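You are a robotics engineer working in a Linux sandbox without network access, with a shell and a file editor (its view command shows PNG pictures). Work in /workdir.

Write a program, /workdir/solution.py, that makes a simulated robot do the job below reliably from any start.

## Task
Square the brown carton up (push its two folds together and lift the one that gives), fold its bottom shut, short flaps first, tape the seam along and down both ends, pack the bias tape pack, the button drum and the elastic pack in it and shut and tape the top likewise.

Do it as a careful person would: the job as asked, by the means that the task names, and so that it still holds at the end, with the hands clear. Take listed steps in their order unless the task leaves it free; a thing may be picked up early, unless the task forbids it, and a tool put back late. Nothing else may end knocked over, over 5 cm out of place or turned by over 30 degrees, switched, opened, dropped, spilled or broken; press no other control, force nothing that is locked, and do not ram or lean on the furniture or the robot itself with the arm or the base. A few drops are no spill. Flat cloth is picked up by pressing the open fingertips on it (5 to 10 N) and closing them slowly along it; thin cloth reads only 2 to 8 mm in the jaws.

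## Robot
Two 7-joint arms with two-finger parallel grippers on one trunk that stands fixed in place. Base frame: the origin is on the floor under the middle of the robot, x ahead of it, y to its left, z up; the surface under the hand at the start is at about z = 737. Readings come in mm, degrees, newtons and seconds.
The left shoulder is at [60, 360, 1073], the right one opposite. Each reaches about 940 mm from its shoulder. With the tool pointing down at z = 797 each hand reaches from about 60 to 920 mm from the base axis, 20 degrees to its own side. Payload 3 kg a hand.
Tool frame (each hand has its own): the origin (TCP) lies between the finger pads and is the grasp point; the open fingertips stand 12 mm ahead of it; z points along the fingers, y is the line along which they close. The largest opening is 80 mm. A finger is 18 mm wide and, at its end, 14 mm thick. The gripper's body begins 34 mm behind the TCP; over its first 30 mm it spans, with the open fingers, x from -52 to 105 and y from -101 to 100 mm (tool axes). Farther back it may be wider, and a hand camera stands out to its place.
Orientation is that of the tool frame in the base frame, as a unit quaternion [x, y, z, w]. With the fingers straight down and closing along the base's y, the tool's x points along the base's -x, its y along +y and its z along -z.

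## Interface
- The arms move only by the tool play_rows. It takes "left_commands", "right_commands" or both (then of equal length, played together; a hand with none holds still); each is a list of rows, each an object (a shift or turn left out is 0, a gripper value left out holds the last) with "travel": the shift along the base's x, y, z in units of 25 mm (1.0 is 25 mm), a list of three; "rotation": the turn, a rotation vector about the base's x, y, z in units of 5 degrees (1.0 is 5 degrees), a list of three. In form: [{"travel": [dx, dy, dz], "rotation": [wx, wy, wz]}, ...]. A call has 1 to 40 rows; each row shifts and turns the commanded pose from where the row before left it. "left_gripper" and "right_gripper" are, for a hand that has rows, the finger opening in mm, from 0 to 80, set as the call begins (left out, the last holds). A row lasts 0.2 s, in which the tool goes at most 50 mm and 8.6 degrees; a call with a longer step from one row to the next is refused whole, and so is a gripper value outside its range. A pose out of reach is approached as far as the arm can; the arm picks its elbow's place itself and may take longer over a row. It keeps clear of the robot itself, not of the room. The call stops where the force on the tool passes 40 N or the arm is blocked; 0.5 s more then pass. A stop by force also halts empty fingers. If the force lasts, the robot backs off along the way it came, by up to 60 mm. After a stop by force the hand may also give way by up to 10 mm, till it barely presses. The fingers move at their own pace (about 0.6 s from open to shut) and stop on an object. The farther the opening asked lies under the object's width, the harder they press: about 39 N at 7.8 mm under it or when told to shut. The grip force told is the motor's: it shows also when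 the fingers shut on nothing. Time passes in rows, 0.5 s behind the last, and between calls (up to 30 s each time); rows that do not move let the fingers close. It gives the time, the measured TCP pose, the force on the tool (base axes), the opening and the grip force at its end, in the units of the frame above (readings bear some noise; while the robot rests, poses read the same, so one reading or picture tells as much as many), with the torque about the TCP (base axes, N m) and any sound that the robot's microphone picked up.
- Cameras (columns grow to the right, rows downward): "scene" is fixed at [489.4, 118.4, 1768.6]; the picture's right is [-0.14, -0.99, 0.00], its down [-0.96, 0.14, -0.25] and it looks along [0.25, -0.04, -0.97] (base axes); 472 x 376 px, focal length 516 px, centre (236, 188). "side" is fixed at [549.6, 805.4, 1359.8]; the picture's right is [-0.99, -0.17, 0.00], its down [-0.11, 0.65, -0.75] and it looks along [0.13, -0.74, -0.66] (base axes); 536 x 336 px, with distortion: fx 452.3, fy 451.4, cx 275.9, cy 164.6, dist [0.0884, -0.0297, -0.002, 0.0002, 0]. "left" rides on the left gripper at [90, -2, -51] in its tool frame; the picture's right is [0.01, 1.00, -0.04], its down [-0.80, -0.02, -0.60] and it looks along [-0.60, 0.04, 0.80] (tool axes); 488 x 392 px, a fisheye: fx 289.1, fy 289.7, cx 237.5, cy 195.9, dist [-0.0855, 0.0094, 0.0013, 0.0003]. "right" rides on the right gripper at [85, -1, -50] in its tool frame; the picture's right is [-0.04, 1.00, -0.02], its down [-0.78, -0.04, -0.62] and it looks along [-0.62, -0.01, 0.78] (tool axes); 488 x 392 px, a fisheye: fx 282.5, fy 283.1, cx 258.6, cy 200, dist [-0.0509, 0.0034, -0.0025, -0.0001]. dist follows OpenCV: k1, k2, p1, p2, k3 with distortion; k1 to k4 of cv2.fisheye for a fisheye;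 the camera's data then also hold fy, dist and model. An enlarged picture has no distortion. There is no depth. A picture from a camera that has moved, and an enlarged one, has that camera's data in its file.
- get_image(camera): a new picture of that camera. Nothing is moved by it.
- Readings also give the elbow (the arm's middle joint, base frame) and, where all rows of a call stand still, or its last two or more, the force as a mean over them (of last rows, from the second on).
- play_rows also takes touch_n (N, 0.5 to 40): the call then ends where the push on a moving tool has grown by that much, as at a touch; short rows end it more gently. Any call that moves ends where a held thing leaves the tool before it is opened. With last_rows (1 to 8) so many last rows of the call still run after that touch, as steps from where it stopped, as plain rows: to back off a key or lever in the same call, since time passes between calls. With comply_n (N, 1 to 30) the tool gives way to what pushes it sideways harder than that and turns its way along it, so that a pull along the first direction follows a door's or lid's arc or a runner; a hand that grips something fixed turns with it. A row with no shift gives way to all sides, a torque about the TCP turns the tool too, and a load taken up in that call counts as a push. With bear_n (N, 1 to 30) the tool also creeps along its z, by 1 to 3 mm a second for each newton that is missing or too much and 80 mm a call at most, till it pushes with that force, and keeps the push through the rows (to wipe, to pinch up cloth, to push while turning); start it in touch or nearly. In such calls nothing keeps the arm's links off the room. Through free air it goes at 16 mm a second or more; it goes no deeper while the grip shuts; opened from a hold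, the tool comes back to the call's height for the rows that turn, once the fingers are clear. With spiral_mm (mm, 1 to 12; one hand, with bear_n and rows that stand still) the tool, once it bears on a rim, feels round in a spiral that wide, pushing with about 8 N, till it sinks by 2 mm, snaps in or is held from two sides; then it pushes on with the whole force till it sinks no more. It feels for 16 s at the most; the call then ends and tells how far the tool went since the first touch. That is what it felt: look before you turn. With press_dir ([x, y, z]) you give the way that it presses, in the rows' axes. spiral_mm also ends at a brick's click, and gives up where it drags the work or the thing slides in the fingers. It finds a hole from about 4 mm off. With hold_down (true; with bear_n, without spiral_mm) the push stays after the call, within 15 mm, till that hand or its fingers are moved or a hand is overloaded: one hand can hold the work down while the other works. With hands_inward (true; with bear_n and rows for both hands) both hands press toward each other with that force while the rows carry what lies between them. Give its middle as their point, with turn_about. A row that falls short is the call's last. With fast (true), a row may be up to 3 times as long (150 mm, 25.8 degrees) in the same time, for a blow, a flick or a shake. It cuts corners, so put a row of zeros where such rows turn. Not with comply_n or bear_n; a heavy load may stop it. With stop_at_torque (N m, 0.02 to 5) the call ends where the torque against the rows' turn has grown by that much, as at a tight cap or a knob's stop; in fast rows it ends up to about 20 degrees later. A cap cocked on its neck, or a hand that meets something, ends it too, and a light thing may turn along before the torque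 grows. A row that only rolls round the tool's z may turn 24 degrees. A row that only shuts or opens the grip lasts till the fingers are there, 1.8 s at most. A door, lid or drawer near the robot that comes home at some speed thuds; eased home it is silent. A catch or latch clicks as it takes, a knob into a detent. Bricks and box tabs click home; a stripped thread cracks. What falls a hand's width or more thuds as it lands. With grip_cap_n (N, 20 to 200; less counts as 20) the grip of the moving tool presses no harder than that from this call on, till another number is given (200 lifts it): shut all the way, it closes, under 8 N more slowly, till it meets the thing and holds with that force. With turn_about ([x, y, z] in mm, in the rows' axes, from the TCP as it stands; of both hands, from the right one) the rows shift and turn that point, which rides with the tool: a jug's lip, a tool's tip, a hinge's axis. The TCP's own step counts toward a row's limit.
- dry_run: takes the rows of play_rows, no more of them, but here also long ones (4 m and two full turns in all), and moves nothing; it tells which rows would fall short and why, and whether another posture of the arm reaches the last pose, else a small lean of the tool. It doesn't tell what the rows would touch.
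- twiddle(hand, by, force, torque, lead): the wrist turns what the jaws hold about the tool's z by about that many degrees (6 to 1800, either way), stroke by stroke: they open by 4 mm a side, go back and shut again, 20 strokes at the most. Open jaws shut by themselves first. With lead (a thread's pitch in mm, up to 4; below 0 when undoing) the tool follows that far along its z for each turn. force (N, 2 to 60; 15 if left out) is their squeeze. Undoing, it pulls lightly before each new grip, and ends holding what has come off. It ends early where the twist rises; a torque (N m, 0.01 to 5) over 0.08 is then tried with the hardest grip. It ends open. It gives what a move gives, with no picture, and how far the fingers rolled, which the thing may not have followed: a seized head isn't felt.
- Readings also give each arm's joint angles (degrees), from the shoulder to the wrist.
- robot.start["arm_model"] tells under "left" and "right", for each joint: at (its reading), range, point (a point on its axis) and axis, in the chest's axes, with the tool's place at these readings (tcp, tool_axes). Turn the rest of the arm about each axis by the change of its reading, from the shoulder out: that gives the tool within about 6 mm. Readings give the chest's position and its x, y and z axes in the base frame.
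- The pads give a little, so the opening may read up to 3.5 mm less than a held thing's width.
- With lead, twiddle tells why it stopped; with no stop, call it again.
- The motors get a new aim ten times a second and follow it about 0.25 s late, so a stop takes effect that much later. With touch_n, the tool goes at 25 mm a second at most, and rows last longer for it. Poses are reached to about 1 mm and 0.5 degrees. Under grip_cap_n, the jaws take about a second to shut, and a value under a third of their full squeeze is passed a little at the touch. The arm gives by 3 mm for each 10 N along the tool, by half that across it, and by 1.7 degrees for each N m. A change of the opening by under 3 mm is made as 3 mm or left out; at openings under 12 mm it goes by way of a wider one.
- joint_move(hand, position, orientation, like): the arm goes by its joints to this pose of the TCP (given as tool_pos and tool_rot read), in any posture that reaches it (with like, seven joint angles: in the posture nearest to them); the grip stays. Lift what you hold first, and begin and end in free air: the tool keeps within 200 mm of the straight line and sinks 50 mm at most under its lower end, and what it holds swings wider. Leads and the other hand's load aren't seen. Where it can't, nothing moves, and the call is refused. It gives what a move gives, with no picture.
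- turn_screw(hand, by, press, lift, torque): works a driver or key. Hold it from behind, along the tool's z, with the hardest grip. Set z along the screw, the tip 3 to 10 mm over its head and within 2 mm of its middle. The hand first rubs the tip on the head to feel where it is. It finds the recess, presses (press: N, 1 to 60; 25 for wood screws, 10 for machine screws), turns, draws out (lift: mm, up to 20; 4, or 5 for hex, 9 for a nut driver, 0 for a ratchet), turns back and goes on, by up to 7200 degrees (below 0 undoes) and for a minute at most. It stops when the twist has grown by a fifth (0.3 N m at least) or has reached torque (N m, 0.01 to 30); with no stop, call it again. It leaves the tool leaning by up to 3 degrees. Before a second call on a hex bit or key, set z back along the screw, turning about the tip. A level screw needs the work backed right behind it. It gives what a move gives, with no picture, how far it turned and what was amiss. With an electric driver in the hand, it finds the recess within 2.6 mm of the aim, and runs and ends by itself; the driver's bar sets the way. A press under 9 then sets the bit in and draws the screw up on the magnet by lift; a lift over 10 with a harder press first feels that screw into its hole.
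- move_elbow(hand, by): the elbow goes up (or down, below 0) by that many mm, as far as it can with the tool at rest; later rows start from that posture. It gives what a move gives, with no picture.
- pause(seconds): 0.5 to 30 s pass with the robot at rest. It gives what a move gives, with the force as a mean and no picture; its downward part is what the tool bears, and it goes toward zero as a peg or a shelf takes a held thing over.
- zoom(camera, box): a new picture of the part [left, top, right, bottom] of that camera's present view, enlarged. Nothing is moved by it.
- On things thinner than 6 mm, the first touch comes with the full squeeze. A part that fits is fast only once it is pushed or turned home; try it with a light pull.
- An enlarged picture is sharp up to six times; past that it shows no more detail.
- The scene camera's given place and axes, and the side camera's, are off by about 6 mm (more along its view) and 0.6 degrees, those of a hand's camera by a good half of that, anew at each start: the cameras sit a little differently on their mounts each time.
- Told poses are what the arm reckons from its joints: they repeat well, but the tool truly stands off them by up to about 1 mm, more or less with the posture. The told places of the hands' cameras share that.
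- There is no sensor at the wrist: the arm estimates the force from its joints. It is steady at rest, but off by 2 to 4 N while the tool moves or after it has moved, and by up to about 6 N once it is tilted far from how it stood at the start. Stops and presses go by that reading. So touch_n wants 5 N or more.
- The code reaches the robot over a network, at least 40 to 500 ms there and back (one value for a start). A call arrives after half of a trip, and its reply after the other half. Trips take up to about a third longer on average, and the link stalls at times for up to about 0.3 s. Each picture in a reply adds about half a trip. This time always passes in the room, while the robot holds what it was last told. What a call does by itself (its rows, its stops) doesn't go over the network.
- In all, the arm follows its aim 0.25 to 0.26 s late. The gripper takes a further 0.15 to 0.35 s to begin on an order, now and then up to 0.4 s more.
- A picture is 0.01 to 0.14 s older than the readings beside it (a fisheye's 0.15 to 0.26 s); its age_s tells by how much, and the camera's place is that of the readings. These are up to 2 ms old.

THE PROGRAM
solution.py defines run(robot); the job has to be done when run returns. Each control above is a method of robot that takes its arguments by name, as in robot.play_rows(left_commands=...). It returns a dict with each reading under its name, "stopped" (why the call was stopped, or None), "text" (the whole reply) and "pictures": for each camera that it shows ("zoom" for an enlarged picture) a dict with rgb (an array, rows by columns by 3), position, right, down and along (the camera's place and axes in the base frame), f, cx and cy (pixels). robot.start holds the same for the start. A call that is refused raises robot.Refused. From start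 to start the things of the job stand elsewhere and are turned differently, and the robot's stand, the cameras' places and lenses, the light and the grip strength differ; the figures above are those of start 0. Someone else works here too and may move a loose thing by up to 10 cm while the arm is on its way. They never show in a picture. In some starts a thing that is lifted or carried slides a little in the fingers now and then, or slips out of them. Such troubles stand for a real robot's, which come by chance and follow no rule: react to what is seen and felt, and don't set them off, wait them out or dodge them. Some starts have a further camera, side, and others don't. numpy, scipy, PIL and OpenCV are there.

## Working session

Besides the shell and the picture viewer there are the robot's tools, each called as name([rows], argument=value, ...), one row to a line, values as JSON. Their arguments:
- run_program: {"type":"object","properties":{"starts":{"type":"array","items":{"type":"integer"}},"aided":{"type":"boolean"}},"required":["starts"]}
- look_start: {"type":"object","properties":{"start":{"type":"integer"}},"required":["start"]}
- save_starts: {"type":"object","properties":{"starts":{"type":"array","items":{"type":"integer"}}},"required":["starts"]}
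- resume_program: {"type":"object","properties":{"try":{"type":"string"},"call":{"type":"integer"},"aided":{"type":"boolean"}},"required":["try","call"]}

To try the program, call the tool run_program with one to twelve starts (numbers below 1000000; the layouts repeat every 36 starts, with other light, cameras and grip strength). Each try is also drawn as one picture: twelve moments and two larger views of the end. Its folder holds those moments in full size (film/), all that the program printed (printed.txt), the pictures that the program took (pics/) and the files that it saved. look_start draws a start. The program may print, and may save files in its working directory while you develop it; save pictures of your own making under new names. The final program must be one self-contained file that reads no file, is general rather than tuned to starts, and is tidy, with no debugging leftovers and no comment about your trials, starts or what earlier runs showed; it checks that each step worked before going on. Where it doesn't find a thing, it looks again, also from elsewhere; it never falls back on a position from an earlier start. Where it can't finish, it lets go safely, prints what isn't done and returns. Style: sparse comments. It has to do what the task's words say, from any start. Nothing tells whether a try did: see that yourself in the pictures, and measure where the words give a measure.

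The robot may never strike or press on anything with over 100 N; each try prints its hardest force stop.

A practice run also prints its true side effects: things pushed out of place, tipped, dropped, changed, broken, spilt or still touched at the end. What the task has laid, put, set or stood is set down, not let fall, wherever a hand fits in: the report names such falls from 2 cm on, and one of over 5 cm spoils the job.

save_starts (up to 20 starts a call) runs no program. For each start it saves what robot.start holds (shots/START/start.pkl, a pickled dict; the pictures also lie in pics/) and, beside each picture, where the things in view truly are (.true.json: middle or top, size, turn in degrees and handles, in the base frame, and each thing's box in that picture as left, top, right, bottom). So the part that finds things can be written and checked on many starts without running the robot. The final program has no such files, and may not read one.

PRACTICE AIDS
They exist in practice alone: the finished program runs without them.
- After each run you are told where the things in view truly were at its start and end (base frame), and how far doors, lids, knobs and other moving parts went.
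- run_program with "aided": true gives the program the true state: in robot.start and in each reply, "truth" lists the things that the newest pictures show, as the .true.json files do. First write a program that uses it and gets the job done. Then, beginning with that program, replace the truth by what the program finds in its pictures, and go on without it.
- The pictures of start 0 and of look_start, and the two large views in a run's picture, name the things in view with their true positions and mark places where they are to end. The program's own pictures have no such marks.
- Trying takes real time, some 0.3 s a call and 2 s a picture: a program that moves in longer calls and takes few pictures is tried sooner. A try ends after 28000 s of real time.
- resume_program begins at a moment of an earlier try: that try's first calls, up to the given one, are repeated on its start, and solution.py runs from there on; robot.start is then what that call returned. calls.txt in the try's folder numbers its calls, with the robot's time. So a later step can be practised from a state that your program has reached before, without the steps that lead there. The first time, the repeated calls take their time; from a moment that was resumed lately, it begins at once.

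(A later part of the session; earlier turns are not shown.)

run_program(starts=[61,77,84,53,89,90,92,93,94,95,96,97], aided=true)

```text
start 61: the program ran to its end; ended at 281 s after 151 calls; force stops 0; side effects: none; picture: runs/094_start61/film.png
truly, at the start (base frame, mm): bias tape pack middle [564.0, -368.0, 759.0], turned -125.0 degrees; brown carton inside top [608.0, 36.0, 810.0], turned -176.0 degrees; button drum middle [524.0, -283.0, 760.0], turned -93.0 degrees; elastic pack middle [632.0, -306.0, 758.0], turned 22.0 degrees; order board middle [563.0, -326.0, 738.0], turned -105.0 degrees; brown carton back bottom flap middle [455.0, 71.0, 743.0], turned to 0.0 degrees (shut 90.0, open 0.0); small yellow t-shirt middle [555.0, -570.0, 784.0], its own corners (two of the hem, then the upper outer ends) [[542.0, -649.0, 753.0], [550.0, -576.0, 753.0], [662.0, -544.0, 753.0], [468.0, -607.0, 753.0]], the middle of its top edge [596.0, -493.0, 757.0], 21% lying open; brown carton front bottom flap middle [605.0, 80.0, 734.0], turned to 0.0 degrees (shut 90.0, open 0.0); brown carton left bottom flap middle [640.0, 79.0, 740.0], turned to 0.0 degrees (shut 90.0, open 0.0); brown carton back wall middle [461.0, -18.0, 743.0], turned to 178.0 degrees (shut 90.0, open 0.0); dark willow basket middle [563.0, -575.0, 769.0], turned -13.0 degrees; brown carton left wall middle [646.0, -6.0, 740.0], turned to 2.0 degrees (shut 90.0, open 0.0); red tape gun middle [655.0, 319.0, 761.0], turned 0.0 degrees; brown carton back top flap middle [467.0, -107.0, 743.0], turned to 0.0 degrees (shut 90.0, open 0.0); brown carton right top flap middle [431.0, -105.0, 736.0], turned to -0.0 degrees (shut 90.0, open 0.0); brown carton front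 top flap middle [616.0, -97.0, 734.0], turned to 0.0 degrees (shut 90.0, open 0.0)
truly, at the end (base frame, mm): brown carton middle [386.0, 153.0, 734.0], turned -81.0 degrees; bias tape pack middle [564.0, -368.0, 759.0], turned -125.0 degrees; brown carton inside top [342.0, 146.0, 810.0], turned -81.0 degrees; button drum middle [524.0, -283.0, 760.0], turned -93.0 degrees; elastic pack middle [632.0, -306.0, 758.0], turned 22.0 degrees; brown carton left wall middle [379.0, 200.0, 776.0], turned to 31.6 degrees (shut 90.0, open 0.0); brown carton left bottom flap middle [295.0, 186.0, 776.0], turned to 0.2 degrees (shut 90.0, open 0.0); brown carton left top flap middle [462.0, 214.0, 776.0], turned to 0.0 degrees (shut 90.0, open 0.0); brown carton back wall middle [407.0, 28.0, 816.0], turned to 148.4 degrees (shut 90.0, open 0.0); brown carton right wall middle [415.0, -19.0, 773.0], turned to 31.6 degrees (shut 90.0, open 0.0); brown carton back bottom flap middle [320.0, 13.0, 816.0], turned to 0.0 degrees (shut 90.0, open 0.0); brown carton front bottom flap middle [299.0, 139.0, 734.0], turned to 0.0 degrees (shut 90.0, open 0.0); brown carton back top flap middle [495.0, 42.0, 816.0], turned to 0.4 degrees (shut 90.0, open 0.0); brown carton front top flap middle [474.0, 168.0, 734.0], turned to 0.0 degrees (shut 90.0, open 0.0); brown carton right bottom flap middle [331.0, -33.0, 773.0], turned to -0.0 degrees (shut 90.0, open 0.0); brown carton right top flap middle [499.0, -5.0, 773.0], turned to -0.0 degrees (shut 90.0, open 0.0)
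truly, parts that move: brown carton back bottom flap turns from 90 (shut) to 0 (open) degrees: 0 at the start, 0 to 0 on the way, 0 at the end; brown carton front bottom flap turns from 90 (shut) to 0 (open) degrees: 0 at the start, 0 to 0.1 on the way, 0 at the end; brown carton left bottom flap turns from 90 (shut) to 0 (open) degrees: 0 at the start, 0 to 0.4 on the way, 0.2 at the end; brown carton back wall turns from 90 (shut) to 0 (open) degrees: 178 at the start, 93.9 to 178 on the way, 148.4 at the end; brown carton left wall turns from 90 (shut) to 0 (open) degrees: 2 at the start, 2 to 86.1 on the way, 31.6 at the end; brown carton back top flap turns from 90 (shut) to 0 (open) degrees: 0 at the start, 0 to 0.6 on the way, 0.4 at the end; brown carton right top flap turns from 90 (shut) to 0 (open) degrees: -0 at the start, -0.1 to -0 on the way, -0 at the end; brown carton front top flap turns from 90 (shut) to 0 (open) degrees: 0 at the start, 0 to 0.1 on the way, 0 at the end

start 77: the program ran to its end; ended at 825 s after 385 calls; force stops 0; side effects: none; picture: runs/094_start77/film.png
truly, at the start (base frame, mm): bias tape pack middle [756.0, -217.0, 767.0], turned -15.0 degrees; brown carton inside top [622.0, 208.0, 819.0], turned -74.0 degrees; button drum middle [733.0, -135.0, 766.0], turned -81.0 degrees; elastic pack middle [833.0, -148.0, 766.0], turned 102.0 degrees; brown carton left bottom flap middle [574.0, 231.0, 749.0], turned to 0.0 degrees (shut 90.0, open 0.0); brown carton left wall middle [655.0, 254.0, 749.0], turned to 2.0 degrees (shut 90.0, open 0.0); brown carton front bottom flap middle [580.0, 196.0, 743.0], turned to 0.0 degrees (shut 90.0, open 0.0); brown carton left top flap middle [737.0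, 278.0, 749.0], turned to 0.0 degrees (shut 90.0, open 0.0); brown carton front top flap middle [750.0, 245.0, 743.0], turned to 0.0 degrees (shut 90.0, open 0.0); order board middle [777.0, -177.0, 746.0], turned -89.0 degrees; brown carton back bottom flap middle [621.0, 52.0, 752.0], turned to 0.0 degrees (shut 90.0, open 0.0); brown carton back wall middle [706.0, 76.0, 752.0], turned to 178.0 degrees (shut 90.0, open 0.0); brown carton back top flap middle [791.0, 101.0, 752.0], turned to 0.0 degrees (shut 90.0, open 0.0)
truly, at the end (base frame, mm): brown carton middle [463.0, -2.0, 793.0], turned -166.0 degrees; bias tape pack middle [445.0, 49.0, 760.0], turned 105.0 degrees; brown carton inside top [445.0, 73.0, 749.0], turned -166.0 degrees; button drum middle [432.0, 114.0, 759.0], turned 114.0 degrees; elastic pack middle [450.0, 51.0, 791.0], turned -75.0 degrees; brown carton right top flap middle [370.0, 56.0, 840.0], turned to 89.8 degrees (shut 90.0, open 0.0); brown carton right wall middle [333.0, 45.0, 793.0], turned to 87.5 degrees (shut 90.0, open 0.0); brown carton back top flap middle [429.0, 109.0, 844.0], turned to 90.1 degrees (shut 90.0, open 0.0); brown carton front top flap middle [454.0, 35.0, 844.0], turned to 90.1 degrees (shut 90.0, open 0.0); brown carton back wall middle [420.0, 146.0, 793.0], turned to 92.5 degrees (shut 90.0, open 0.0); brown carton back bottom flap middle [429.0, 109.0, 743.0], turned to 90.0 degrees (shut 90.0, open 0.0); brown carton front bottom flap middle [454.0, 35.0, 743.0], turned to 90.0 degrees (shut 90.0, open 0.0); brown carton left top flap middle [514.0, 88.0, 840.0], turned to 89.8 degrees (shut 90.0, open 0.0); brown carton left bottom flap middle [514.0, 88.0, 746.0], turned to 89.7 degrees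 (shut 90.0, open 0.0); brown carton left wall middle [550.0, 99.0, 793.0], turned to 87.5 degrees (shut 90.0, open 0.0); red tape gun middle [764.0, 497.0, 770.0], turned 25.0 degrees
truly, parts that move: brown carton left bottom flap turns from 90 (shut) to 0 (open) degrees: 0 at the start, 0 to 99.5 on the way, 89.7 at the end; brown carton left wall turns from 90 (shut) to 0 (open) degrees: 2 at the start, 2 to 91 on the way, 87.5 at the end; brown carton front bottom flap turns from 90 (shut) to 0 (open) degrees: 0 at the start, -0.2 to 90.3 on the way, 90 at the end; brown carton left top flap turns from 90 (shut) to 0 (open) degrees: 0 at the start, 0 to 90 on the way, 89.8 at the end; brown carton front top flap turns from 90 (shut) to 0 (open) degrees: 0 at the start, -2.5 to 90.2 on the way, 90.1 at the end; brown carton back bottom flap turns from 90 (shut) to 0 (open) degrees: 0 at the start, 0 to 90.3 on the way, 90 at the end; brown carton back wall turns from 90 (shut) to 0 (open) degrees: 178 at the start, 89 to 178 on the way, 92.5 at the end; brown carton back top flap turns from 90 (shut) to 0 (open) degrees: 0 at the start, -94.9 to 90.3 on the way, 90.1 at the end

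start 84: the program ran to its end; ended at 901 s after 376 calls; force stops 0; side effects: none; picture: runs/094_start84/film.png
truly, at the start (base frame, mm): brown carton middle [678.0, 104.0, 734.0], turned -114.0 degrees; bias tape pack middle [637.0, -335.0, 757.0], turned -58.0 degrees; brown carton inside top [637.0, 122.0, 810.0], turned -114.0 degrees; button drum middle [724.0, -289.0, 758.0], turned 98.0 degrees; elastic pack middle [720.0, -406.0, 756.0], turned -93.0 degrees; brown carton left bottom flap middle [614.0, 170.0, 740.0], turned to 0.0 degrees (shut 90.0, open 0.0); brown carton front bottom flap middle [596.0, 140.0, 734.0], turned to 0.0 degrees (shut 90.0, open 0.0); order board middle [687.0, -327.0, 737.0], turned 167.0 degrees; brown carton left wall middle [692.0, 136.0, 740.0], turned to 2.0 degrees (shut 90.0, open 0.0); red tape gun middle [772.0, 321.0, 761.0], turned 8.0 degrees; brown carton left top flap middle [769.0, 102.0, 740.0], turned to 0.0 degrees (shut 90.0, open 0.0); brown carton right top flap middle [681.0, -100.0, 736.0], turned to -0.0 degrees (shut 90.0, open 0.0); brown carton back bottom flap middle [536.0, 2.0, 743.0], turned to 0.0 degrees (shut 90.0, open 0.0); brown carton front top flap middle [759.0, 68.0, 734.0], turned to 0.0 degrees (shut 90.0, open 0.0); brown carton back top flap middle [699.0, -69.0, 743.0], turned to 0.0 degrees (shut 90.0, open 0.0); brown carton right wall middle [603.0, -66.0, 736.0], turned to 2.0 degrees (shut 90.0, open 0.0)
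truly, at the end (base frame, mm): brown carton middle [408.0, -59.0, 784.0], turned -166.0 degrees; bias tape pack middle [392.0, -13.0, 750.0], turned 102.0 degrees; brown carton inside top [390.0, 16.0, 740.0], turned -166.0 degrees; button drum middle [376.0, 52.0, 750.0], turned -68.0 degrees; elastic pack middle [393.0, -12.0, 777.0], turned 105.0 degrees; brown carton right top flap middle [315.0, -1.0, 831.0], turned to 89.9 degrees (shut 90.0, open 0.0); brown carton right wall middle [278.0, -12.0, 784.0], turned to 87.4 degrees (shut 90.0, open 0.0); brown carton back top flap middle [374.0, 51.0, 835.0], turned to 90.2 degrees (shut 90.0, open 0.0); brown carton front top flap middle [399.0, -22.0, 835.0], turned to 90.2 degrees (shut 90.0, open 0.0); brown carton back wall middle [365.0, 89.0, 784.0], turned to 92.6 degrees (shut 90.0, open 0.0); brown carton back bottom flap middle [374.0, 51.0, 734.0], turned to 90.0 degrees (shut 90.0, open 0.0); brown carton front bottom flap middle [399.0, -22.0, 734.0], turned to 90.0 degrees (shut 90.0, open 0.0); brown carton left top flap middle [458.0, 31.0, 831.0], turned to 89.9 degrees (shut 90.0, open 0.0); brown carton left bottom flap middle [458.0, 31.0, 737.0], turned to 89.7 degrees (shut 90.0, open 0.0); brown carton left wall middle [495.0, 42.0, 784.0], turned to 87.4 degrees (shut 90.0, open 0.0); red tape gun middle [769.0, 322.0, 761.0], turned 8.0 degrees
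truly, parts that move: brown carton left bottom flap turns from 90 (shut) to 0 (open) degrees: 0 at the start, 0 to 99.3 on the way, 89.7 at the end; brown carton front bottom flap turns from 90 (shut) to 0 (open) degrees: 0 at the start, -0.2 to 90.3 on the way, 90 at the end; brown carton left wall turns from 90 (shut) to 0 (open) degrees: 2 at the start, 2 to 91.5 on the way, 87.4 at the end; brown carton left top flap turns from 90 (shut) to 0 (open) degrees: 0 at the start, 0 to 90.4 on the way, 89.9 at the end; brown carton right top flap turns from 90 (shut) to 0 (open) degrees: -0 at the start, -0 to 99.5 on the way, 89.9 at the end; brown carton back bottom flap turns from 90 (shut) to 0 (open) degrees: 0 at the start, 0 to 90.3 on the way, 90 at the end; brown carton front top flap turns from 90 (shut) to 0 (open) degrees: 0 at the start, -2.8 to 90.3 on the way, 90.2 at the end; brown carton back top flap turns from 90 (shut) to 0 (open) degrees: 0 at the start, -96 to 90.3 on the way, 90.2 at the end

start 53: the program ran to its end; ended at 823 s after 404 calls; force stops 0; side effects: none; picture: runs/094_start53/film.png
truly, at the start (base frame, mm): bias tape pack middle [488.0, -80.0, 771.0], turned -99.0 degrees; brown carton inside top [616.0, 246.0, 823.0], turned 151.0 degrees; button drum middle [594.0, -51.0, 772.0], turned 168.0 degrees; elastic pack middle [559.0, -133.0, 770.0], turned -100.0 degrees; small yellow t-shirt middle [556.0, -359.0, 796.0], its own corners (two of the hem, then the upper outer ends) [[546.0, -438.0, 766.0], [551.0, -366.0, 766.0], [662.0, -329.0, 766.0], [470.0, -400.0, 766.0]], the middle of its top edge [593.0, -281.0, 770.0], 21% lying open; order board middle [536.0, -91.0, 750.0], turned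 168.0 degrees; brown carton back bottom flap middle [507.0, 358.0, 756.0], turned to 0.0 degrees (shut 90.0, open 0.0); dark willow basket middle [565.0, -364.0, 782.0], turned -10.0 degrees; brown carton back wall middle [463.0, 281.0, 756.0], turned to 178.0 degrees (shut 90.0, open 0.0); brown carton front bottom flap middle [638.0, 285.0, 747.0], turned to 0.0 degrees (shut 90.0, open 0.0); red tape gun middle [710.0, 502.0, 774.0], turned -3.0 degrees; brown carton left bottom flap middle [666.0, 264.0, 753.0], turned to 0.0 degrees (shut 90.0, open 0.0); brown carton left wall middle [625.0, 190.0, 753.0], turned to 2.0 degrees (shut 90.0, open 0.0); brown carton back top flap middle [420.0, 203.0, 756.0], turned to 0.0 degrees (shut 90.0, open 0.0); brown carton right top flap middle [391.0, 224.0, 749.0], turned to -0.0 degrees (shut 90.0, open 0.0); brown carton left top flap middle [583.0, 116.0, 753.0], turned to 0.0 degrees (shut 90.0, open 0.0)
truly, at the end (base frame, mm): brown carton middle [405.0, 46.0, 797.0], turned -167.0 degrees; bias tape pack middle [391.0, 97.0, 764.0], turned 104.0 degrees; brown carton inside top [387.0, 121.0, 753.0], turned -167.0 degrees; button drum middle [375.0, 165.0, 764.0], turned -18.0 degrees; elastic pack middle [391.0, 99.0, 793.0], turned 103.0 degrees; brown carton right top flap middle [312.0, 105.0, 844.0], turned to 89.9 degrees (shut 90.0, open 0.0); brown carton right wall middle [275.0, 95.0, 797.0], turned to 87.4 degrees (shut 90.0, open 0.0); brown carton back top flap middle [372.0, 157.0, 848.0], turned to 90.2 degrees (shut 90.0, open 0.0); brown carton front top flap middle [396.0, 83.0, 848.0], turned to 90.2 degrees (shut 90.0, open 0.0); brown carton back wall middle [363.0, 194.0, 797.0], turned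 to 92.6 degrees (shut 90.0, open 0.0); brown carton back bottom flap middle [372.0, 157.0, 747.0], turned to 90.0 degrees (shut 90.0, open 0.0); brown carton front bottom flap middle [396.0, 83.0, 747.0], turned to 90.0 degrees (shut 90.0, open 0.0); brown carton left top flap middle [456.0, 136.0, 844.0], turned to 89.9 degrees (shut 90.0, open 0.0); brown carton left bottom flap middle [456.0, 136.0, 750.0], turned to 89.7 degrees (shut 90.0, open 0.0); brown carton left wall middle [493.0, 146.0, 797.0], turned to 87.4 degrees (shut 90.0, open 0.0); red tape gun middle [707.0, 503.0, 774.0], turned -3.0 degrees
truly, parts that move: brown carton back bottom flap turns from 90 (shut) to 0 (open) degrees: 0 at the start, -0.6 to 90.3 on the way, 90 at the end; brown carton back wall turns from 90 (shut) to 0 (open) degrees: 178 at the start, 89.7 to 178 on the way, 92.6 at the end; brown carton front bottom flap turns from 90 (shut) to 0 (open) degrees: 0 at the start, 0 to 90.1 on the way, 90 at the end; brown carton left bottom flap turns from 90 (shut) to 0 (open) degrees: 0 at the start, 0 to 100.1 on the way, 89.7 at the end; brown carton left wall turns from 90 (shut) to 0 (open) degrees: 2 at the start, 2 to 90.3 on the way, 87.4 at the end; brown carton back top flap turns from 90 (shut) to 0 (open) degrees: 0 at the start, -94.3 to 90.3 on the way, 90.2 at the end; brown carton right top flap turns from 90 (shut) to 0 (open) degrees: -0 at the start, -0.1 to 99.7 on the way, 89.9 at the end; brown carton left top flap turns from 90 (shut) to 0 (open) degrees: 0 at the start, 0 to 90.2 on the way, 89.9 at the end

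start 89: the program ran to its end; ended at 839 s after 383 calls; force stops 0; side effects: none; picture: runs/094_start89/film.png
truly, at the start (base frame, mm): bias tape pack middle [488.0, -80.0, 771.0], turned -99.0 degrees; brown carton inside top [616.0, 246.0, 823.0], turned 151.0 degrees; button drum middle [594.0, -51.0, 772.0], turned 168.0 degrees; elastic pack middle [559.0, -133.0, 770.0], turned -100.0 degrees; brown carton back wall middle [463.0, 281.0, 756.0], turned to 178.0 degrees (shut 90.0, open 0.0); brown carton back top flap middle [420.0, 203.0, 756.0], turned to 0.0 degrees (shut 90.0, open 0.0); brown carton right top flap middle [391.0, 224.0, 749.0], turned to -0.0 degrees (shut 90.0, open 0.0); brown carton back bottom flap middle [507.0, 358.0, 756.0], turned to 0.0 degrees (shut 90.0, open 0.0); brown carton front top flap middle [551.0, 130.0, 747.0], turned to 0.0 degrees (shut 90.0, open 0.0); brown carton right bottom flap middle [474.0, 372.0, 749.0], turned to -0.0 degrees (shut 90.0, open 0.0); brown carton left wall middle [625.0, 190.0, 753.0], turned to 2.0 degrees (shut 90.0, open 0.0); brown carton left top flap middle [583.0, 116.0, 753.0], turned to 0.0 degrees (shut 90.0, open 0.0); brown carton front bottom flap middle [638.0, 285.0, 747.0], turned to 0.0 degrees (shut 90.0, open 0.0); brown carton left bottom flap middle [666.0, 264.0, 753.0], turned to 0.0 degrees (shut 90.0, open 0.0); order board middle [536.0, -91.0, 750.0], turned 168.0 degrees; small yellow t-shirt middle [556.0, -359.0, 796.0], its own corners (two of the hem, then the upper outer ends) [[546.0, -438.0, 766.0], [551.0, -366.0, 766.0], [662.0, -329.0, 766.0], [470.0, -400.0, 766.0]], the middle of its top edge [593.0, -281.0, 770.0],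 21% lying open
truly, at the end (base frame, mm): brown carton middle [406.0, 44.0, 797.0], turned -166.0 degrees; bias tape pack middle [390.0, 94.0, 764.0], turned 103.0 degrees; brown carton inside top [388.0, 119.0, 753.0], turned -166.0 degrees; button drum middle [376.0, 157.0, 764.0], turned -4.0 degrees; elastic pack middle [390.0, 96.0, 793.0], turned 104.0 degrees; brown carton right top flap middle [313.0, 102.0, 844.0], turned to 89.9 degrees (shut 90.0, open 0.0); brown carton right wall middle [276.0, 92.0, 797.0], turned to 87.4 degrees (shut 90.0, open 0.0); brown carton right bottom flap middle [313.0, 102.0, 750.0], turned to 89.7 degrees (shut 90.0, open 0.0); brown carton back top flap middle [373.0, 155.0, 848.0], turned to 90.1 degrees (shut 90.0, open 0.0); brown carton front top flap middle [397.0, 81.0, 848.0], turned to 90.2 degrees (shut 90.0, open 0.0); brown carton back wall middle [364.0, 192.0, 797.0], turned to 92.6 degrees (shut 90.0, open 0.0); brown carton back bottom flap middle [373.0, 155.0, 747.0], turned to 90.0 degrees (shut 90.0, open 0.0); brown carton front bottom flap middle [397.0, 81.0, 747.0], turned to 90.0 degrees (shut 90.0, open 0.0); brown carton left top flap middle [457.0, 134.0, 844.0], turned to 89.9 degrees (shut 90.0, open 0.0); brown carton left bottom flap middle [457.0, 134.0, 750.0], turned to 89.7 degrees (shut 90.0, open 0.0); brown carton left wall middle [494.0, 144.0, 797.0], turned to 87.4 degrees (shut 90.0, open 0.0)
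truly, parts that move: brown carton back wall turns from 90 (shut) to 0 (open) degrees: 178 at the start, 89.5 to 178 on the way, 92.6 at the end; brown carton back top flap turns from 90 (shut) to 0 (open) degrees: 0 at the start, -98.4 to 90.3 on the way, 90.1 at the end; brown carton right top flap turns from 90 (shut) to 0 (open) degrees: -0 at the start, -0.1 to 99.9 on the way, 89.9 at the end; brown carton back bottom flap turns from 90 (shut) to 0 (open) degrees: 0 at the start, 0 to 90.3 on the way, 90 at the end; brown carton front top flap turns from 90 (shut) to 0 (open) degrees: 0 at the start, -2.4 to 90.3 on the way, 90.2 at the end; brown carton right bottom flap turns from 90 (shut) to 0 (open) degrees: -0 at the start, -0.1 to 90.5 on the way, 89.7 at the end; brown carton left wall turns from 90 (shut) to 0 (open) degrees: 2 at the start, 2 to 90.5 on the way, 87.4 at the end; brown carton left top flap turns from 90 (shut) to 0 (open) degrees: 0 at the start, 0 to 90.4 on the way, 89.9 at the end

start 90: the program ran to its end; ended at 843 s after 421 calls; force stops 0; side effects: none; picture: runs/094_start90/film.png
truly, at the start (base frame, mm): bias tape pack middle [600.0, -289.0, 770.0], turned -42.0 degrees; brown carton inside top [595.0, 185.0, 823.0], turned -166.0 degrees; button drum middle [565.0, -181.0, 771.0], turned -95.0 degrees; elastic pack middle [662.0, -189.0, 769.0], turned -9.0 degrees; order board middle [611.0, -231.0, 750.0], turned -95.0 degrees; brown carton back bottom flap middle [439.0, 192.0, 756.0], turned to 0.0 degrees (shut 90.0, open 0.0); brown carton front bottom flap middle [584.0, 228.0, 747.0], turned to 0.0 degrees (shut 90.0, open 0.0); brown carton left bottom flap middle [620.0,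 232.0, 753.0], turned to 0.0 degrees (shut 90.0, open 0.0); brown carton back wall middle [460.0, 106.0, 756.0], turned to 178.0 degrees (shut 90.0, open 0.0); brown carton left wall middle [640.0, 150.0, 753.0], turned to 2.0 degrees (shut 90.0, open 0.0); small yellow t-shirt middle [628.0, -493.0, 798.0], its own corners (two of the hem, then the upper outer ends) [[619.0, -572.0, 768.0], [623.0, -499.0, 768.0], [734.0, -461.0, 768.0], [543.0, -534.0, 768.0]], the middle of its top edge [666.0, -414.0, 771.0], 20% lying open; brown carton back top flap middle [481.0, 20.0, 756.0], turned to 0.0 degrees (shut 90.0, open 0.0); red tape gun middle [697.0, 436.0, 774.0], turned -7.0 degrees
truly, at the end (base frame, mm): brown carton middle [409.0, -17.0, 797.0], turned -166.0 degrees; bias tape pack middle [391.0, 34.0, 763.0], turned 105.0 degrees; brown carton inside top [391.0, 58.0, 753.0], turned -166.0 degrees; button drum middle [378.0, 97.0, 764.0], turned 99.0 degrees; elastic pack middle [389.0, 36.0, 791.0], turned 103.0 degrees; brown carton right top flap middle [316.0, 41.0, 844.0], turned to 90.0 degrees (shut 90.0, open 0.0); brown carton right wall middle [279.0, 31.0, 797.0], turned to 87.4 degrees (shut 90.0, open 0.0); brown carton back top flap middle [376.0, 94.0, 848.0], turned to 90.2 degrees (shut 90.0, open 0.0); brown carton front top flap middle [400.0, 20.0, 848.0], turned to 90.3 degrees (shut 90.0, open 0.0); brown carton back wall middle [367.0, 131.0, 797.0], turned to 92.6 degrees (shut 90.0, open 0.0); brown carton back bottom flap middle [376.0, 94.0, 747.0], turned to 90.0 degrees (shut 90.0, open 0.0); brown carton front bottom flap middle [400.0, 20.0, 747.0], turned to 90.0 degrees (shut 90.0, open 0.0); brown carton left top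 flap middle [460.0, 73.0, 844.0], turned to 90.0 degrees (shut 90.0, open 0.0); brown carton left bottom flap middle [460.0, 73.0, 750.0], turned to 89.7 degrees (shut 90.0, open 0.0); brown carton left wall middle [496.0, 83.0, 797.0], turned to 87.4 degrees (shut 90.0, open 0.0); red tape gun middle [699.0, 436.0, 774.0], turned -7.0 degrees
truly, parts that move: brown carton back bottom flap turns from 90 (shut) to 0 (open) degrees: 0 at the start, 0 to 90.3 on the way, 90 at the end; brown carton front bottom flap turns from 90 (shut) to 0 (open) degrees: 0 at the start, -0.1 to 90.3 on the way, 90 at the end; brown carton left bottom flap turns from 90 (shut) to 0 (open) degrees: 0 at the start, 0 to 99.7 on the way, 89.7 at the end; brown carton back wall turns from 90 (shut) to 0 (open) degrees: 178 at the start, 89.9 to 178 on the way, 92.6 at the end; brown carton left wall turns from 90 (shut) to 0 (open) degrees: 2 at the start, 2 to 90.1 on the way, 87.4 at the end; brown carton back top flap turns from 90 (shut) to 0 (open) degrees: 0 at the start, -95.9 to 90.3 on the way, 90.2 at the end; brown carton right top flap turns from 90 (shut) to 0 (open) degrees: -0 at the start, -0.1 to 99.7 on the way, 90 at the end; brown carton front top flap turns from 90 (shut) to 0 (open) degrees: 0 at the start, -2.7 to 90.3 on the way, 90.3 at the end

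start 92: the program ran to its end; ended at 1040 s after 433 calls; force stops 0; side effects: none; picture: runs/094_start92/film.png
truly, at the start (base frame, mm): brown carton middle [656.0, 358.0, 745.0], turned -91.0 degrees; bias tape pack middle [688.0, -94.0, 770.0], turned -179.0 degrees; brown carton inside top [612.0, 359.0, 821.0], turned -91.0 degrees; button drum middle [653.0, -29.0, 769.0], turned -83.0 degrees; elastic pack middle [749.0, -38.0, 769.0], turned -46.0 degrees; brown carton left bottom flap middle [572.0, 394.0, 751.0], turned to 0.0 degrees (shut 90.0, open 0.0); brown carton front bottom flap middle [568.0, 359.0, 745.0], turned to 0.1 degrees (shut 90.0, open 0.0); brown carton back bottom flap middle [565.0, 210.0, 754.0], turned to 0.0 degrees (shut 90.0, open 0.0); brown carton left wall middle [657.0, 393.0, 751.0], turned to 2.0 degrees (shut 90.0, open 0.0); order board middle [706.0, -61.0, 749.0], turned -90.0 degrees; brown carton right bottom flap middle [568.0, 174.0, 747.0], turned to -0.0 degrees (shut 90.0, open 0.0); brown carton back wall middle [654.0, 208.0, 754.0], turned to 178.0 degrees (shut 90.0, open 0.0); brown carton left top flap middle [742.0, 391.0, 751.0], turned to 0.0 degrees (shut 90.0, open 0.0); brown carton right wall middle [653.0, 173.0, 747.0], turned to 2.0 degrees (shut 90.0, open 0.0); brown carton front top flap middle [745.0, 356.0, 745.0], turned to 0.0 degrees (shut 90.0, open 0.0); small yellow t-shirt middle [755.0, -318.0, 794.0], its own corners (two of the hem, then the upper outer ends) [[775.0, -395.0, 764.0], [753.0, -325.0, 764.0], [842.0, -250.0, 764.0], [691.0, -387.0, 764.0]], the middle of its top edge [761.0, -231.0, 768.0], 20% lying open
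truly, at the end (base frame, mm): brown carton middle [406.0, 12.0, 795.0], turned -166.0 degrees; bias tape pack middle [388.0, 66.0, 761.0], turned -75.0 degrees; brown carton inside top [388.0, 87.0, 751.0], turned -166.0 degrees; button drum middle [374.0, 128.0, 761.0], turned 113.0 degrees; elastic pack middle [389.0, 66.0, 790.0], turned 105.0 degrees; brown carton right top flap middle [313.0, 70.0, 842.0], turned to 89.9 degrees (shut 90.0, open 0.0); brown carton right wall middle [276.0, 59.0, 795.0], turned to 87.5 degrees (shut 90.0, open 0.0); brown carton back top flap middle [372.0, 123.0, 846.0], turned to 90.2 degrees (shut 90.0, open 0.0); brown carton front top flap middle [397.0, 50.0, 846.0], turned to 90.2 degrees (shut 90.0, open 0.0); brown carton back wall middle [363.0, 160.0, 795.0], turned to 92.5 degrees (shut 90.0, open 0.0); brown carton back bottom flap middle [372.0, 123.0, 745.0], turned to 90.0 degrees (shut 90.0, open 0.0); brown carton front bottom flap middle [397.0, 49.0, 745.0], turned to 90.0 degrees (shut 90.0, open 0.0); brown carton left top flap middle [457.0, 102.0, 842.0], turned to 89.9 degrees (shut 90.0, open 0.0); brown carton left bottom flap middle [457.0, 102.0, 748.0], turned to 89.7 degrees (shut 90.0, open 0.0); brown carton left wall middle [493.0, 113.0, 795.0], turned to 87.5 degrees (shut 90.0, open 0.0); red tape gun middle [679.0, 614.0, 772.0], turned 12.0 degrees
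truly, parts that move: brown carton left bottom flap turns from 90 (shut) to 0 (open) degrees: 0 at the start, 0 to 99.8 on the way, 89.7 at the end; brown carton front bottom flap turns from 90 (shut) to 0 (open) degrees: 0.1 at the start, 0 to 90.3 on the way, 90 at the end; brown carton back bottom flap turns from 90 (shut) to 0 (open) degrees: 0 at the start, 0 to 90.3 on the way, 90 at the end; brown carton left wall turns from 90 (shut) to 0 (open) degrees: 2 at the start, 2 to 90 on the way, 87.5 at the end; brown carton right bottom flap turns from 90 (shut) to 0 (open) degrees: -0 at the start, -0 to 90.7 on the way, 89.7 at the end; brown carton back wall turns from 90 (shut) to 0 (open) degrees: 178 at the start, 90 to 178 on the way, 92.5 at the end; brown carton left top flap turns from 90 (shut) to 0 (open) degrees: 0 at the start, 0 to 90.4 on the way, 89.9 at the end; brown carton right wall turns from 90 (shut) to 0 (open) degrees: 2 at the start, 2 to 90 on the way, 87.5 at the end

start 93: the program ran to its end; ended at 930 s after 376 calls; force stops 0; side effects: none; picture: runs/094_start93/film.png
truly, at the start (base frame, mm): brown carton middle [665.0, 258.0, 748.0], turned -84.0 degrees; bias tape pack middle [618.0, -69.0, 772.0], turned 1.0 degrees; brown carton inside top [620.0, 254.0, 825.0], turned -84.0 degrees; button drum middle [685.0, -146.0, 774.0], turned 84.0 degrees; elastic pack middle [604.0, -149.0, 771.0], turned -109.0 degrees; brown carton left bottom flap middle [577.0, 285.0, 755.0], turned to 0.0 degrees (shut 90.0, open 0.0); brown carton front bottom flap middle [576.0, 250.0, 748.0], turned to 0.0 degrees (shut 90.0, open 0.0); brown carton back bottom flap middle [591.0, 101.0, 757.0], turned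 to 0.0 degrees (shut 90.0, open 0.0); brown carton left wall middle [661.0, 293.0, 755.0], turned to 2.0 degrees (shut 90.0, open 0.0); order board middle [642.0, -113.0, 752.0], turned 103.0 degrees; brown carton back wall middle [679.0, 109.0, 757.0], turned to 178.0 degrees (shut 90.0, open 0.0); brown carton left top flap middle [746.0, 302.0, 755.0], turned to 0.0 degrees (shut 90.0, open 0.0)
truly, at the end (base frame, mm): brown carton middle [448.0, -7.0, 799.0], turned -166.0 degrees; bias tape pack middle [432.0, 47.0, 765.0], turned 105.0 degrees; button drum middle [414.0, 104.0, 767.0], turned -171.0 degrees; elastic pack middle [431.0, 44.0, 793.0], turned 105.0 degrees; brown carton right top flap middle [354.0, 51.0, 846.0], turned to 89.9 degrees (shut 90.0, open 0.0); brown carton right wall middle [318.0, 40.0, 799.0], turned to 87.5 degrees (shut 90.0, open 0.0); brown carton back top flap middle [414.0, 104.0, 850.0], turned to 90.2 degrees (shut 90.0, open 0.0); brown carton front top flap middle [439.0, 30.0, 850.0], turned to 90.2 degrees (shut 90.0, open 0.0); brown carton back wall middle [405.0, 141.0, 799.0], turned to 92.5 degrees (shut 90.0, open 0.0); brown carton back bottom flap middle [414.0, 104.0, 748.0], turned to 90.0 degrees (shut 90.0, open 0.0); brown carton front bottom flap middle [439.0, 30.0, 748.0], turned to 90.0 degrees (shut 90.0, open 0.0); brown carton left top flap middle [498.0, 83.0, 846.0], turned to 89.9 degrees (shut 90.0, open 0.0); brown carton left bottom flap middle [498.0, 83.0, 752.0], turned to 89.7 degrees (shut 90.0, open 0.0); brown carton left wall middle [535.0, 94.0, 799.0], turned to 87.5 degrees (shut 90.0, open 0.0); order board middle [642.0, -113.0, 752.0], turned 103.0 degrees
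truly, parts that move: brown carton left bottom flap turns from 90 (shut) to 0 (open) degrees: 0 at the start, 0 to 99.7 on the way, 89.7 at the end; brown carton front bottom flap turns from 90 (shut) to 0 (open) degrees: 0 at the start, -0.1 to 90.3 on the way, 90 at the end; brown carton back bottom flap turns from 90 (shut) to 0 (open) degrees: 0 at the start, 0 to 90.3 on the way, 90 at the end; brown carton left wall turns from 90 (shut) to 0 (open) degrees: 2 at the start, 2 to 91.1 on the way, 87.5 at the end; brown carton back wall turns from 90 (shut) to 0 (open) degrees: 178 at the start, 88.9 to 178 on the way, 92.5 at the end; brown carton left top flap turns from 90 (shut) to 0 (open) degrees: 0 at the start, 0 to 90.2 on the way, 89.9 at the end; brown carton front top flap turns from 90 (shut) to 0 (open) degrees: 0 at the start, -2.3 to 90.3 on the way, 90.2 at the end; brown carton back top flap turns from 90 (shut) to 0 (open) degrees: 0 at the start, -92.9 to 90.3 on the way, 90.2 at the end

start 94: the program ran to its end; ended at 775 s after 370 calls; force stops 0; side effects: none; picture: runs/094_start94/film.png
truly, at the start (base frame, mm): brown carton middle [673.0, 234.0, 744.0], turned -86.0 degrees; bias tape pack middle [735.0, -145.0, 768.0], turned -178.0 degrees; brown carton inside top [628.0, 231.0, 821.0], turned -86.0 degrees; button drum middle [793.0, -215.0, 770.0], turned -98.0 degrees; elastic pack middle [664.0, -243.0, 767.0], turned -56.0 degrees; brown carton left bottom flap middle [586.0, 264.0, 751.0], turned to 0.0 degrees (shut 90.0, open 0.0); red tape gun middle [651.0, 482.0, 771.0], turned 8.0 degrees; order board middle [735.0, -190.0, 748.0], turned 89.0 degrees; brown carton left wall middle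 [670.0, 269.0, 751.0], turned to 2.0 degrees (shut 90.0, open 0.0); brown carton front bottom flap middle [584.0, 229.0, 744.0], turned to 0.0 degrees (shut 90.0, open 0.0); brown carton right bottom flap middle [600.0, 44.0, 747.0], turned to -0.0 degrees (shut 90.0, open 0.0); brown carton left top flap middle [755.0, 275.0, 751.0], turned to 0.0 degrees (shut 90.0, open 0.0); small yellow t-shirt middle [728.0, -452.0, 793.0], its own corners (two of the hem, then the upper outer ends) [[728.0, -532.0, 763.0], [724.0, -459.0, 762.0], [829.0, -408.0, 762.0], [648.0, -503.0, 762.0]], the middle of its top edge [755.0, -369.0, 766.0], 20% lying open; brown carton back bottom flap middle [594.0, 79.0, 753.0], turned to 0.0 degrees (shut 90.0, open 0.0); brown carton front top flap middle [761.0, 240.0, 744.0], turned to 0.0 degrees (shut 90.0, open 0.0); dark willow basket middle [737.0, -456.0, 777.0], turned -3.0 degrees
truly, at the end (base frame, mm): brown carton middle [406.0, -20.0, 795.0], turned -166.0 degrees; bias tape pack middle [388.0, 33.0, 760.0], turned -74.0 degrees; brown carton inside top [388.0, 54.0, 750.0], turned -166.0 degrees; button drum middle [376.0, 96.0, 761.0], turned 96.0 degrees; elastic pack middle [390.0, 34.0, 787.0], turned 105.0 degrees; brown carton right top flap middle [313.0, 37.0, 842.0], turned to 89.9 degrees (shut 90.0, open 0.0); brown carton right wall middle [276.0, 26.0, 795.0], turned to 87.5 degrees (shut 90.0, open 0.0); brown carton back top flap middle [372.0, 90.0, 845.0], turned to 90.2 degrees (shut 90.0, open 0.0); brown carton front top flap middle [397.0, 17.0, 845.0], turned to 90.2 degrees (shut 90.0, open 0.0); brown carton back wall middle [362.0, 127.0, 795.0], turned to 92.5 degrees (shut 90.0, open 0.0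); brown carton back bottom flap middle [372.0, 90.0, 744.0], turned to 90.0 degrees (shut 90.0, open 0.0); brown carton front bottom flap middle [397.0, 17.0, 744.0], turned to 90.0 degrees (shut 90.0, open 0.0); brown carton left top flap middle [456.0, 70.0, 842.0], turned to 89.9 degrees (shut 90.0, open 0.0); brown carton left bottom flap middle [456.0, 70.0, 748.0], turned to 89.7 degrees (shut 90.0, open 0.0); brown carton left wall middle [493.0, 81.0, 795.0], turned to 87.5 degrees (shut 90.0, open 0.0); red tape gun middle [649.0, 482.0, 771.0], turned 8.0 degrees
truly, parts that move: brown carton left bottom flap turns from 90 (shut) to 0 (open) degrees: 0 at the start, 0 to 99.6 on the way, 89.7 at the end; brown carton left wall turns from 90 (shut) to 0 (open) degrees: 2 at the start, 2 to 91.1 on the way, 87.5 at the end; brown carton front bottom flap turns from 90 (shut) to 0 (open) degrees: 0 at the start, -0.3 to 90.3 on the way, 90 at the end; brown carton right bottom flap turns from 90 (shut) to 0 (open) degrees: -0 at the start, -0 to 91.1 on the way, 89.8 at the end; brown carton left top flap turns from 90 (shut) to 0 (open) degrees: 0 at the start, 0 to 90.5 on the way, 89.9 at the end; brown carton back bottom flap turns from 90 (shut) to 0 (open) degrees: 0 at the start, 0 to 90.3 on the way, 90 at the end; brown carton front top flap turns from 90 (shut) to 0 (open) degrees: 0 at the start, -3.7 to 90.3 on the way, 90.2 at the end; brown carton back wall turns from 90 (shut) to 0 (open) degrees: 178 at the start, 88.9 to 178 on the way, 92.5 at the end

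start 95: the program ran to its end; ended at 841 s after 436 calls; force stops 0; side effects: none; picture: runs/094_start95/film.png
truly, at the start (base frame, mm): brown carton middle [689.0, 137.0, 742.0], turned -91.0 degrees; bias tape pack middle [768.0, -256.0, 766.0], turned 111.0 degrees; brown carton inside top [644.0, 137.0, 819.0], turned -91.0 degrees; button drum middle [709.0, -180.0, 768.0], turned -100.0 degrees; elastic pack middle [826.0, -202.0, 765.0], turned 62.0 degrees; brown carton left bottom flap middle [604.0, 173.0, 749.0], turned to 0.0 degrees (shut 90.0, open 0.0); brown carton front bottom flap middle [600.0, 138.0, 742.0], turned to 0.0 degrees (shut 90.0, open 0.0); brown carton left wall middle [689.0, 172.0, 749.0], turned to 2.0 degrees (shut 90.0, open 0.0); brown carton back bottom flap middle [598.0, -12.0, 751.0], turned to 0.0 degrees (shut 90.0, open 0.0); brown carton back wall middle [687.0, -13.0, 751.0], turned to 178.0 degrees (shut 90.0, open 0.0); brown carton left top flap middle [774.0, 171.0, 749.0], turned to 0.0 degrees (shut 90.0, open 0.0); brown carton front top flap middle [778.0, 136.0, 742.0], turned to 0.0 degrees (shut 90.0, open 0.0); brown carton back top flap middle [776.0, -14.0, 751.0], turned to 0.0 degrees (shut 90.0, open 0.0)
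truly, at the end (base frame, mm): brown carton middle [463.0, -5.0, 793.0], turned -165.0 degrees; bias tape pack middle [440.0, 47.0, 759.0], turned -74.0 degrees; brown carton inside top [443.0, 69.0, 748.0], turned -165.0 degrees; button drum middle [423.0, 111.0, 760.0], turned 96.0 degrees; elastic pack middle [443.0, 53.0, 786.0], turned -74.0 degrees; brown carton right top flap middle [368.0, 50.0, 840.0], turned to 89.8 degrees (shut 90.0, open 0.0); brown carton right wall middle [332.0, 39.0, 793.0], turned to 87.5 degrees (shut 90.0, open 0.0); brown carton back top flap middle [427.0, 105.0, 844.0], turned to 90.1 degrees (shut 90.0, open 0.0); brown carton front top flap middle [453.0, 32.0, 844.0], turned to 90.1 degrees (shut 90.0, open 0.0); brown carton back wall middle [417.0, 141.0, 793.0], turned to 92.5 degrees (shut 90.0, open 0.0); brown carton back bottom flap middle [427.0, 105.0, 742.0], turned to 90.0 degrees (shut 90.0, open 0.0); brown carton front bottom flap middle [453.0, 32.0, 742.0], turned to 90.0 degrees (shut 90.0, open 0.0); brown carton left top flap middle [511.0, 86.0, 840.0], turned to 89.8 degrees (shut 90.0, open 0.0); brown carton left bottom flap middle [511.0, 86.0, 746.0], turned to 89.7 degrees (shut 90.0, open 0.0); brown carton left wall middle [548.0, 97.0, 793.0], turned to 87.5 degrees (shut 90.0, open 0.0); red tape gun middle [766.0, 410.0, 770.0], turned -7.0 degrees
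truly, parts that move: brown carton left bottom flap turns from 90 (shut) to 0 (open) degrees: 0 at the start, 0 to 99.7 on the way, 89.7 at the end; brown carton front bottom flap turns from 90 (shut) to 0 (open) degrees: 0 at the start, -0.1 to 90.3 on the way, 90 at the end; brown carton left wall turns from 90 (shut) to 0 (open) degrees: 2 at the start, 2 to 90.9 on the way, 87.5 at the end; brown carton back bottom flap turns from 90 (shut) to 0 (open) degrees: 0 at the start, 0 to 90.3 on the way, 90 at the end; brown carton back wall turns from 90 (shut) to 0 (open) degrees: 178 at the start, 89.2 to 178 on the way, 92.5 at the end; brown carton left top flap turns from 90 (shut) to 0 (open) degrees: 0 at the start, 0 to 90.1 on the way, 89.8 at the end; brown carton front top flap turns from 90 (shut) to 0 (open) degrees: 0 at the start, -2.5 to 90.3 on the way, 90.1 at the end; brown carton back top flap turns from 90 (shut) to 0 (open) degrees: 0 at the start, -91.9 to 90.3 on the way, 90.1 at the end

start 96: the program ran to its end; ended at 780 s after 373 calls; force stops 0; side effects: none; picture: runs/094_start96/film.png
truly, at the start (base frame, mm): bias tape pack middle [740.0, -66.0, 770.0], turned 33.0 degrees; brown carton inside top [597.0, 350.0, 821.0], turned -118.0 degrees; button drum middle [750.0, -167.0, 770.0], turned 115.0 degrees; elastic pack middle [668.0, -128.0, 769.0], turned 130.0 degrees; brown carton back bottom flap middle [488.0, 239.0, 754.0], turned to 0.0 degrees (shut 90.0, open 0.0); brown carton right bottom flap middle [475.0, 206.0, 747.0], turned to -0.0 degrees (shut 90.0, open 0.0); brown carton front bottom flap middle [558.0, 371.0, 745.0], turned to 0.0 degrees (shut 90.0, open 0.0); brown carton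 left bottom flap middle [578.0, 400.0, 751.0], turned to 0.0 degrees (shut 90.0, open 0.0); brown carton back wall middle [566.0, 197.0, 754.0], turned to 178.0 degrees (shut 90.0, open 0.0); brown carton right wall middle [550.0, 166.0, 747.0], turned to 2.0 degrees (shut 90.0, open 0.0); brown carton left wall middle [653.0, 360.0, 751.0], turned to 2.0 degrees (shut 90.0, open 0.0)
truly, at the end (base frame, mm): brown carton middle [402.0, -18.0, 795.0], turned -167.0 degrees; bias tape pack middle [391.0, 35.0, 763.0], turned -79.0 degrees; button drum middle [375.0, 98.0, 763.0], turned -52.0 degrees; elastic pack middle [382.0, 36.0, 794.0], turned -78.0 degrees; brown carton right top flap middle [309.0, 41.0, 842.0], turned to 89.9 degrees (shut 90.0, open 0.0); brown carton right wall middle [272.0, 31.0, 795.0], turned to 87.4 degrees (shut 90.0, open 0.0); brown carton back top flap middle [370.0, 93.0, 846.0], turned to 90.2 degrees (shut 90.0, open 0.0); brown carton front top flap middle [393.0, 19.0, 846.0], turned to 90.2 degrees (shut 90.0, open 0.0); brown carton back wall middle [361.0, 130.0, 795.0], turned to 92.6 degrees (shut 90.0, open 0.0); brown carton back bottom flap middle [370.0, 93.0, 745.0], turned to 90.0 degrees (shut 90.0, open 0.0); brown carton front bottom flap middle [393.0, 19.0, 745.0], turned to 90.0 degrees (shut 90.0, open 0.0); brown carton left top flap middle [454.0, 71.0, 842.0], turned to 89.9 degrees (shut 90.0, open 0.0); brown carton left bottom flap middle [454.0, 71.0, 748.0], turned to 89.7 degrees (shut 90.0, open 0.0); brown carton left wall middle [491.0, 81.0, 795.0], turned to 87.4 degrees (shut 90.0, open 0.0); red tape gun middle [660.0, 551.0, 772.0], turned 26.0 degrees
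truly, parts that move: brown carton back bottom flap turns from 90 (shut) to 0 (open) degrees: 0 at the start, 0 to 90.3 on the way, 90 at the end; brown carton right bottom flap turns from 90 (shut) to 0 (open) degrees: -0 at the start, -0 to 90.6 on the way, 89.7 at the end; brown carton front bottom flap turns from 90 (shut) to 0 (open) degrees: 0 at the start, 0 to 90.3 on the way, 90 at the end; brown carton left bottom flap turns from 90 (shut) to 0 (open) degrees: 0 at the start, 0 to 99.4 on the way, 89.7 at the end; brown carton back wall turns from 90 (shut) to 0 (open) degrees: 178 at the start, 90.4 to 178 on the way, 92.6 at the end; brown carton right wall turns from 90 (shut) to 0 (open) degrees: 2 at the start, 2 to 89.6 on the way, 87.4 at the end; brown carton left wall turns from 90 (shut) to 0 (open) degrees: 2 at the start, 2 to 89.6 on the way, 87.4 at the end; brown carton right top flap turns from 90 (shut) to 0 (open) degrees: -0 at the start, -0 to 99.5 on the way, 89.9 at the end

start 97: the program ran to its end; ended at 232 s after 111 calls; force stops 0; side effects: none; picture: runs/094_start97/film.png
truly, at the start (base frame, mm): bias tape pack middle [564.0, -368.0, 759.0], turned -125.0 degrees; brown carton inside top [608.0, 36.0, 810.0], turned -176.0 degrees; button drum middle [524.0, -283.0, 760.0], turned -93.0 degrees; elastic pack middle [632.0, -306.0, 758.0], turned 22.0 degrees; brown carton front bottom flap middle [605.0, 80.0, 734.0], turned to 0.0 degrees (shut 90.0, open 0.0); brown carton left bottom flap middle [640.0, 79.0, 740.0], turned to 0.0 degrees (shut 90.0, open 0.0); brown carton back bottom flap middle [455.0, 71.0, 743.0], turned to 0.0 degrees (shut 90.0, open 0.0); order board middle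 [563.0, -326.0, 738.0], turned -105.0 degrees; small yellow t-shirt middle [555.0, -570.0, 784.0], its own corners (two of the hem, then the upper outer ends) [[542.0, -649.0, 753.0], [550.0, -576.0, 753.0], [662.0, -544.0, 753.0], [468.0, -607.0, 753.0]], the middle of its top edge [596.0, -493.0, 757.0], 21% lying open; brown carton left wall middle [646.0, -6.0, 740.0], turned to 2.0 degrees (shut 90.0, open 0.0); brown carton back wall middle [461.0, -18.0, 743.0], turned to 178.0 degrees (shut 90.0, open 0.0); dark willow basket middle [563.0, -575.0, 769.0], turned -13.0 degrees; red tape gun middle [655.0, 319.0, 761.0], turned 0.0 degrees; brown carton left top flap middle [651.0, -91.0, 740.0], turned to 0.0 degrees (shut 90.0, open 0.0); brown carton front top flap middle [616.0, -97.0, 734.0], turned to 0.0 degrees (shut 90.0, open 0.0); brown carton back top flap middle [467.0, -107.0, 743.0], turned to 0.0 degrees (shut 90.0, open 0.0)
truly, at the end (base frame, mm): brown carton middle [383.0, 156.0, 734.0], turned -80.0 degrees; bias tape pack middle [564.0, -368.0, 759.0], turned -125.0 degrees; brown carton inside top [339.0, 148.0, 810.0], turned -80.0 degrees; button drum middle [524.0, -283.0, 760.0], turned -93.0 degrees; elastic pack middle [632.0, -306.0, 758.0], turned 22.0 degrees; brown carton left wall middle [374.0, 203.0, 777.0], turned to 32.4 degrees (shut 90.0, open 0.0); brown carton left top flap middle [457.0, 218.0, 777.0], turned to 0.0 degrees (shut 90.0, open 0.0); brown carton left bottom flap middle [290.0, 187.0, 777.0], turned to 0.2 degrees (shut 90.0, open 0.0); brown carton back wall middle [405.0, 31.0, 818.0], turned to 147.6 degrees (shut 90.0, open 0.0); brown carton right wall middle [414.0, -16.0, 774.0], turned to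 32.4 degrees (shut 90.0, open 0.0); brown carton front top flap middle [470.0, 172.0, 734.0], turned to 0.0 degrees (shut 90.0, open 0.0); brown carton back bottom flap middle [318.0, 15.0, 818.0], turned to 0.0 degrees (shut 90.0, open 0.0); brown carton front bottom flap middle [295.0, 140.0, 734.0], turned to 0.1 degrees (shut 90.0, open 0.0); brown carton back top flap middle [493.0, 48.0, 817.0], turned to 0.5 degrees (shut 90.0, open 0.0); brown carton right bottom flap middle [331.0, -31.0, 774.0], turned to -0.0 degrees (shut 90.0, open 0.0); brown carton right top flap middle [498.0, 0.0, 774.0], turned to -0.1 degrees (shut 90.0, open 0.0)
truly, parts that move: brown carton front bottom flap turns from 90 (shut) to 0 (open) degrees: 0 at the start, 0 to 0.1 on the way, 0.1 at the end; brown carton left bottom flap turns from 90 (shut) to 0 (open) degrees: 0 at the start, 0 to 0.4 on the way, 0.2 at the end; brown carton back bottom flap turns from 90 (shut) to 0 (open) degrees: 0 at the start, 0 to 0 on the way, 0 at the end; brown carton left wall turns from 90 (shut) to 0 (open) degrees: 2 at the start, 2 to 86.3 on the way, 32.4 at the end; brown carton back wall turns from 90 (shut) to 0 (open) degrees: 178 at the start, 93.7 to 178 on the way, 147.6 at the end; brown carton left top flap turns from 90 (shut) to 0 (open) degrees: 0 at the start, 0 to 0 on the way, 0 at the end; brown carton front top flap turns from 90 (shut) to 0 (open) degrees: 0 at the start, 0 to 0 on the way, 0 at the end; brown carton back top flap turns from 90 (shut) to 0 (open) degrees: 0 at the start, 0 to 0.6 on the way, 0.5 at the end
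```

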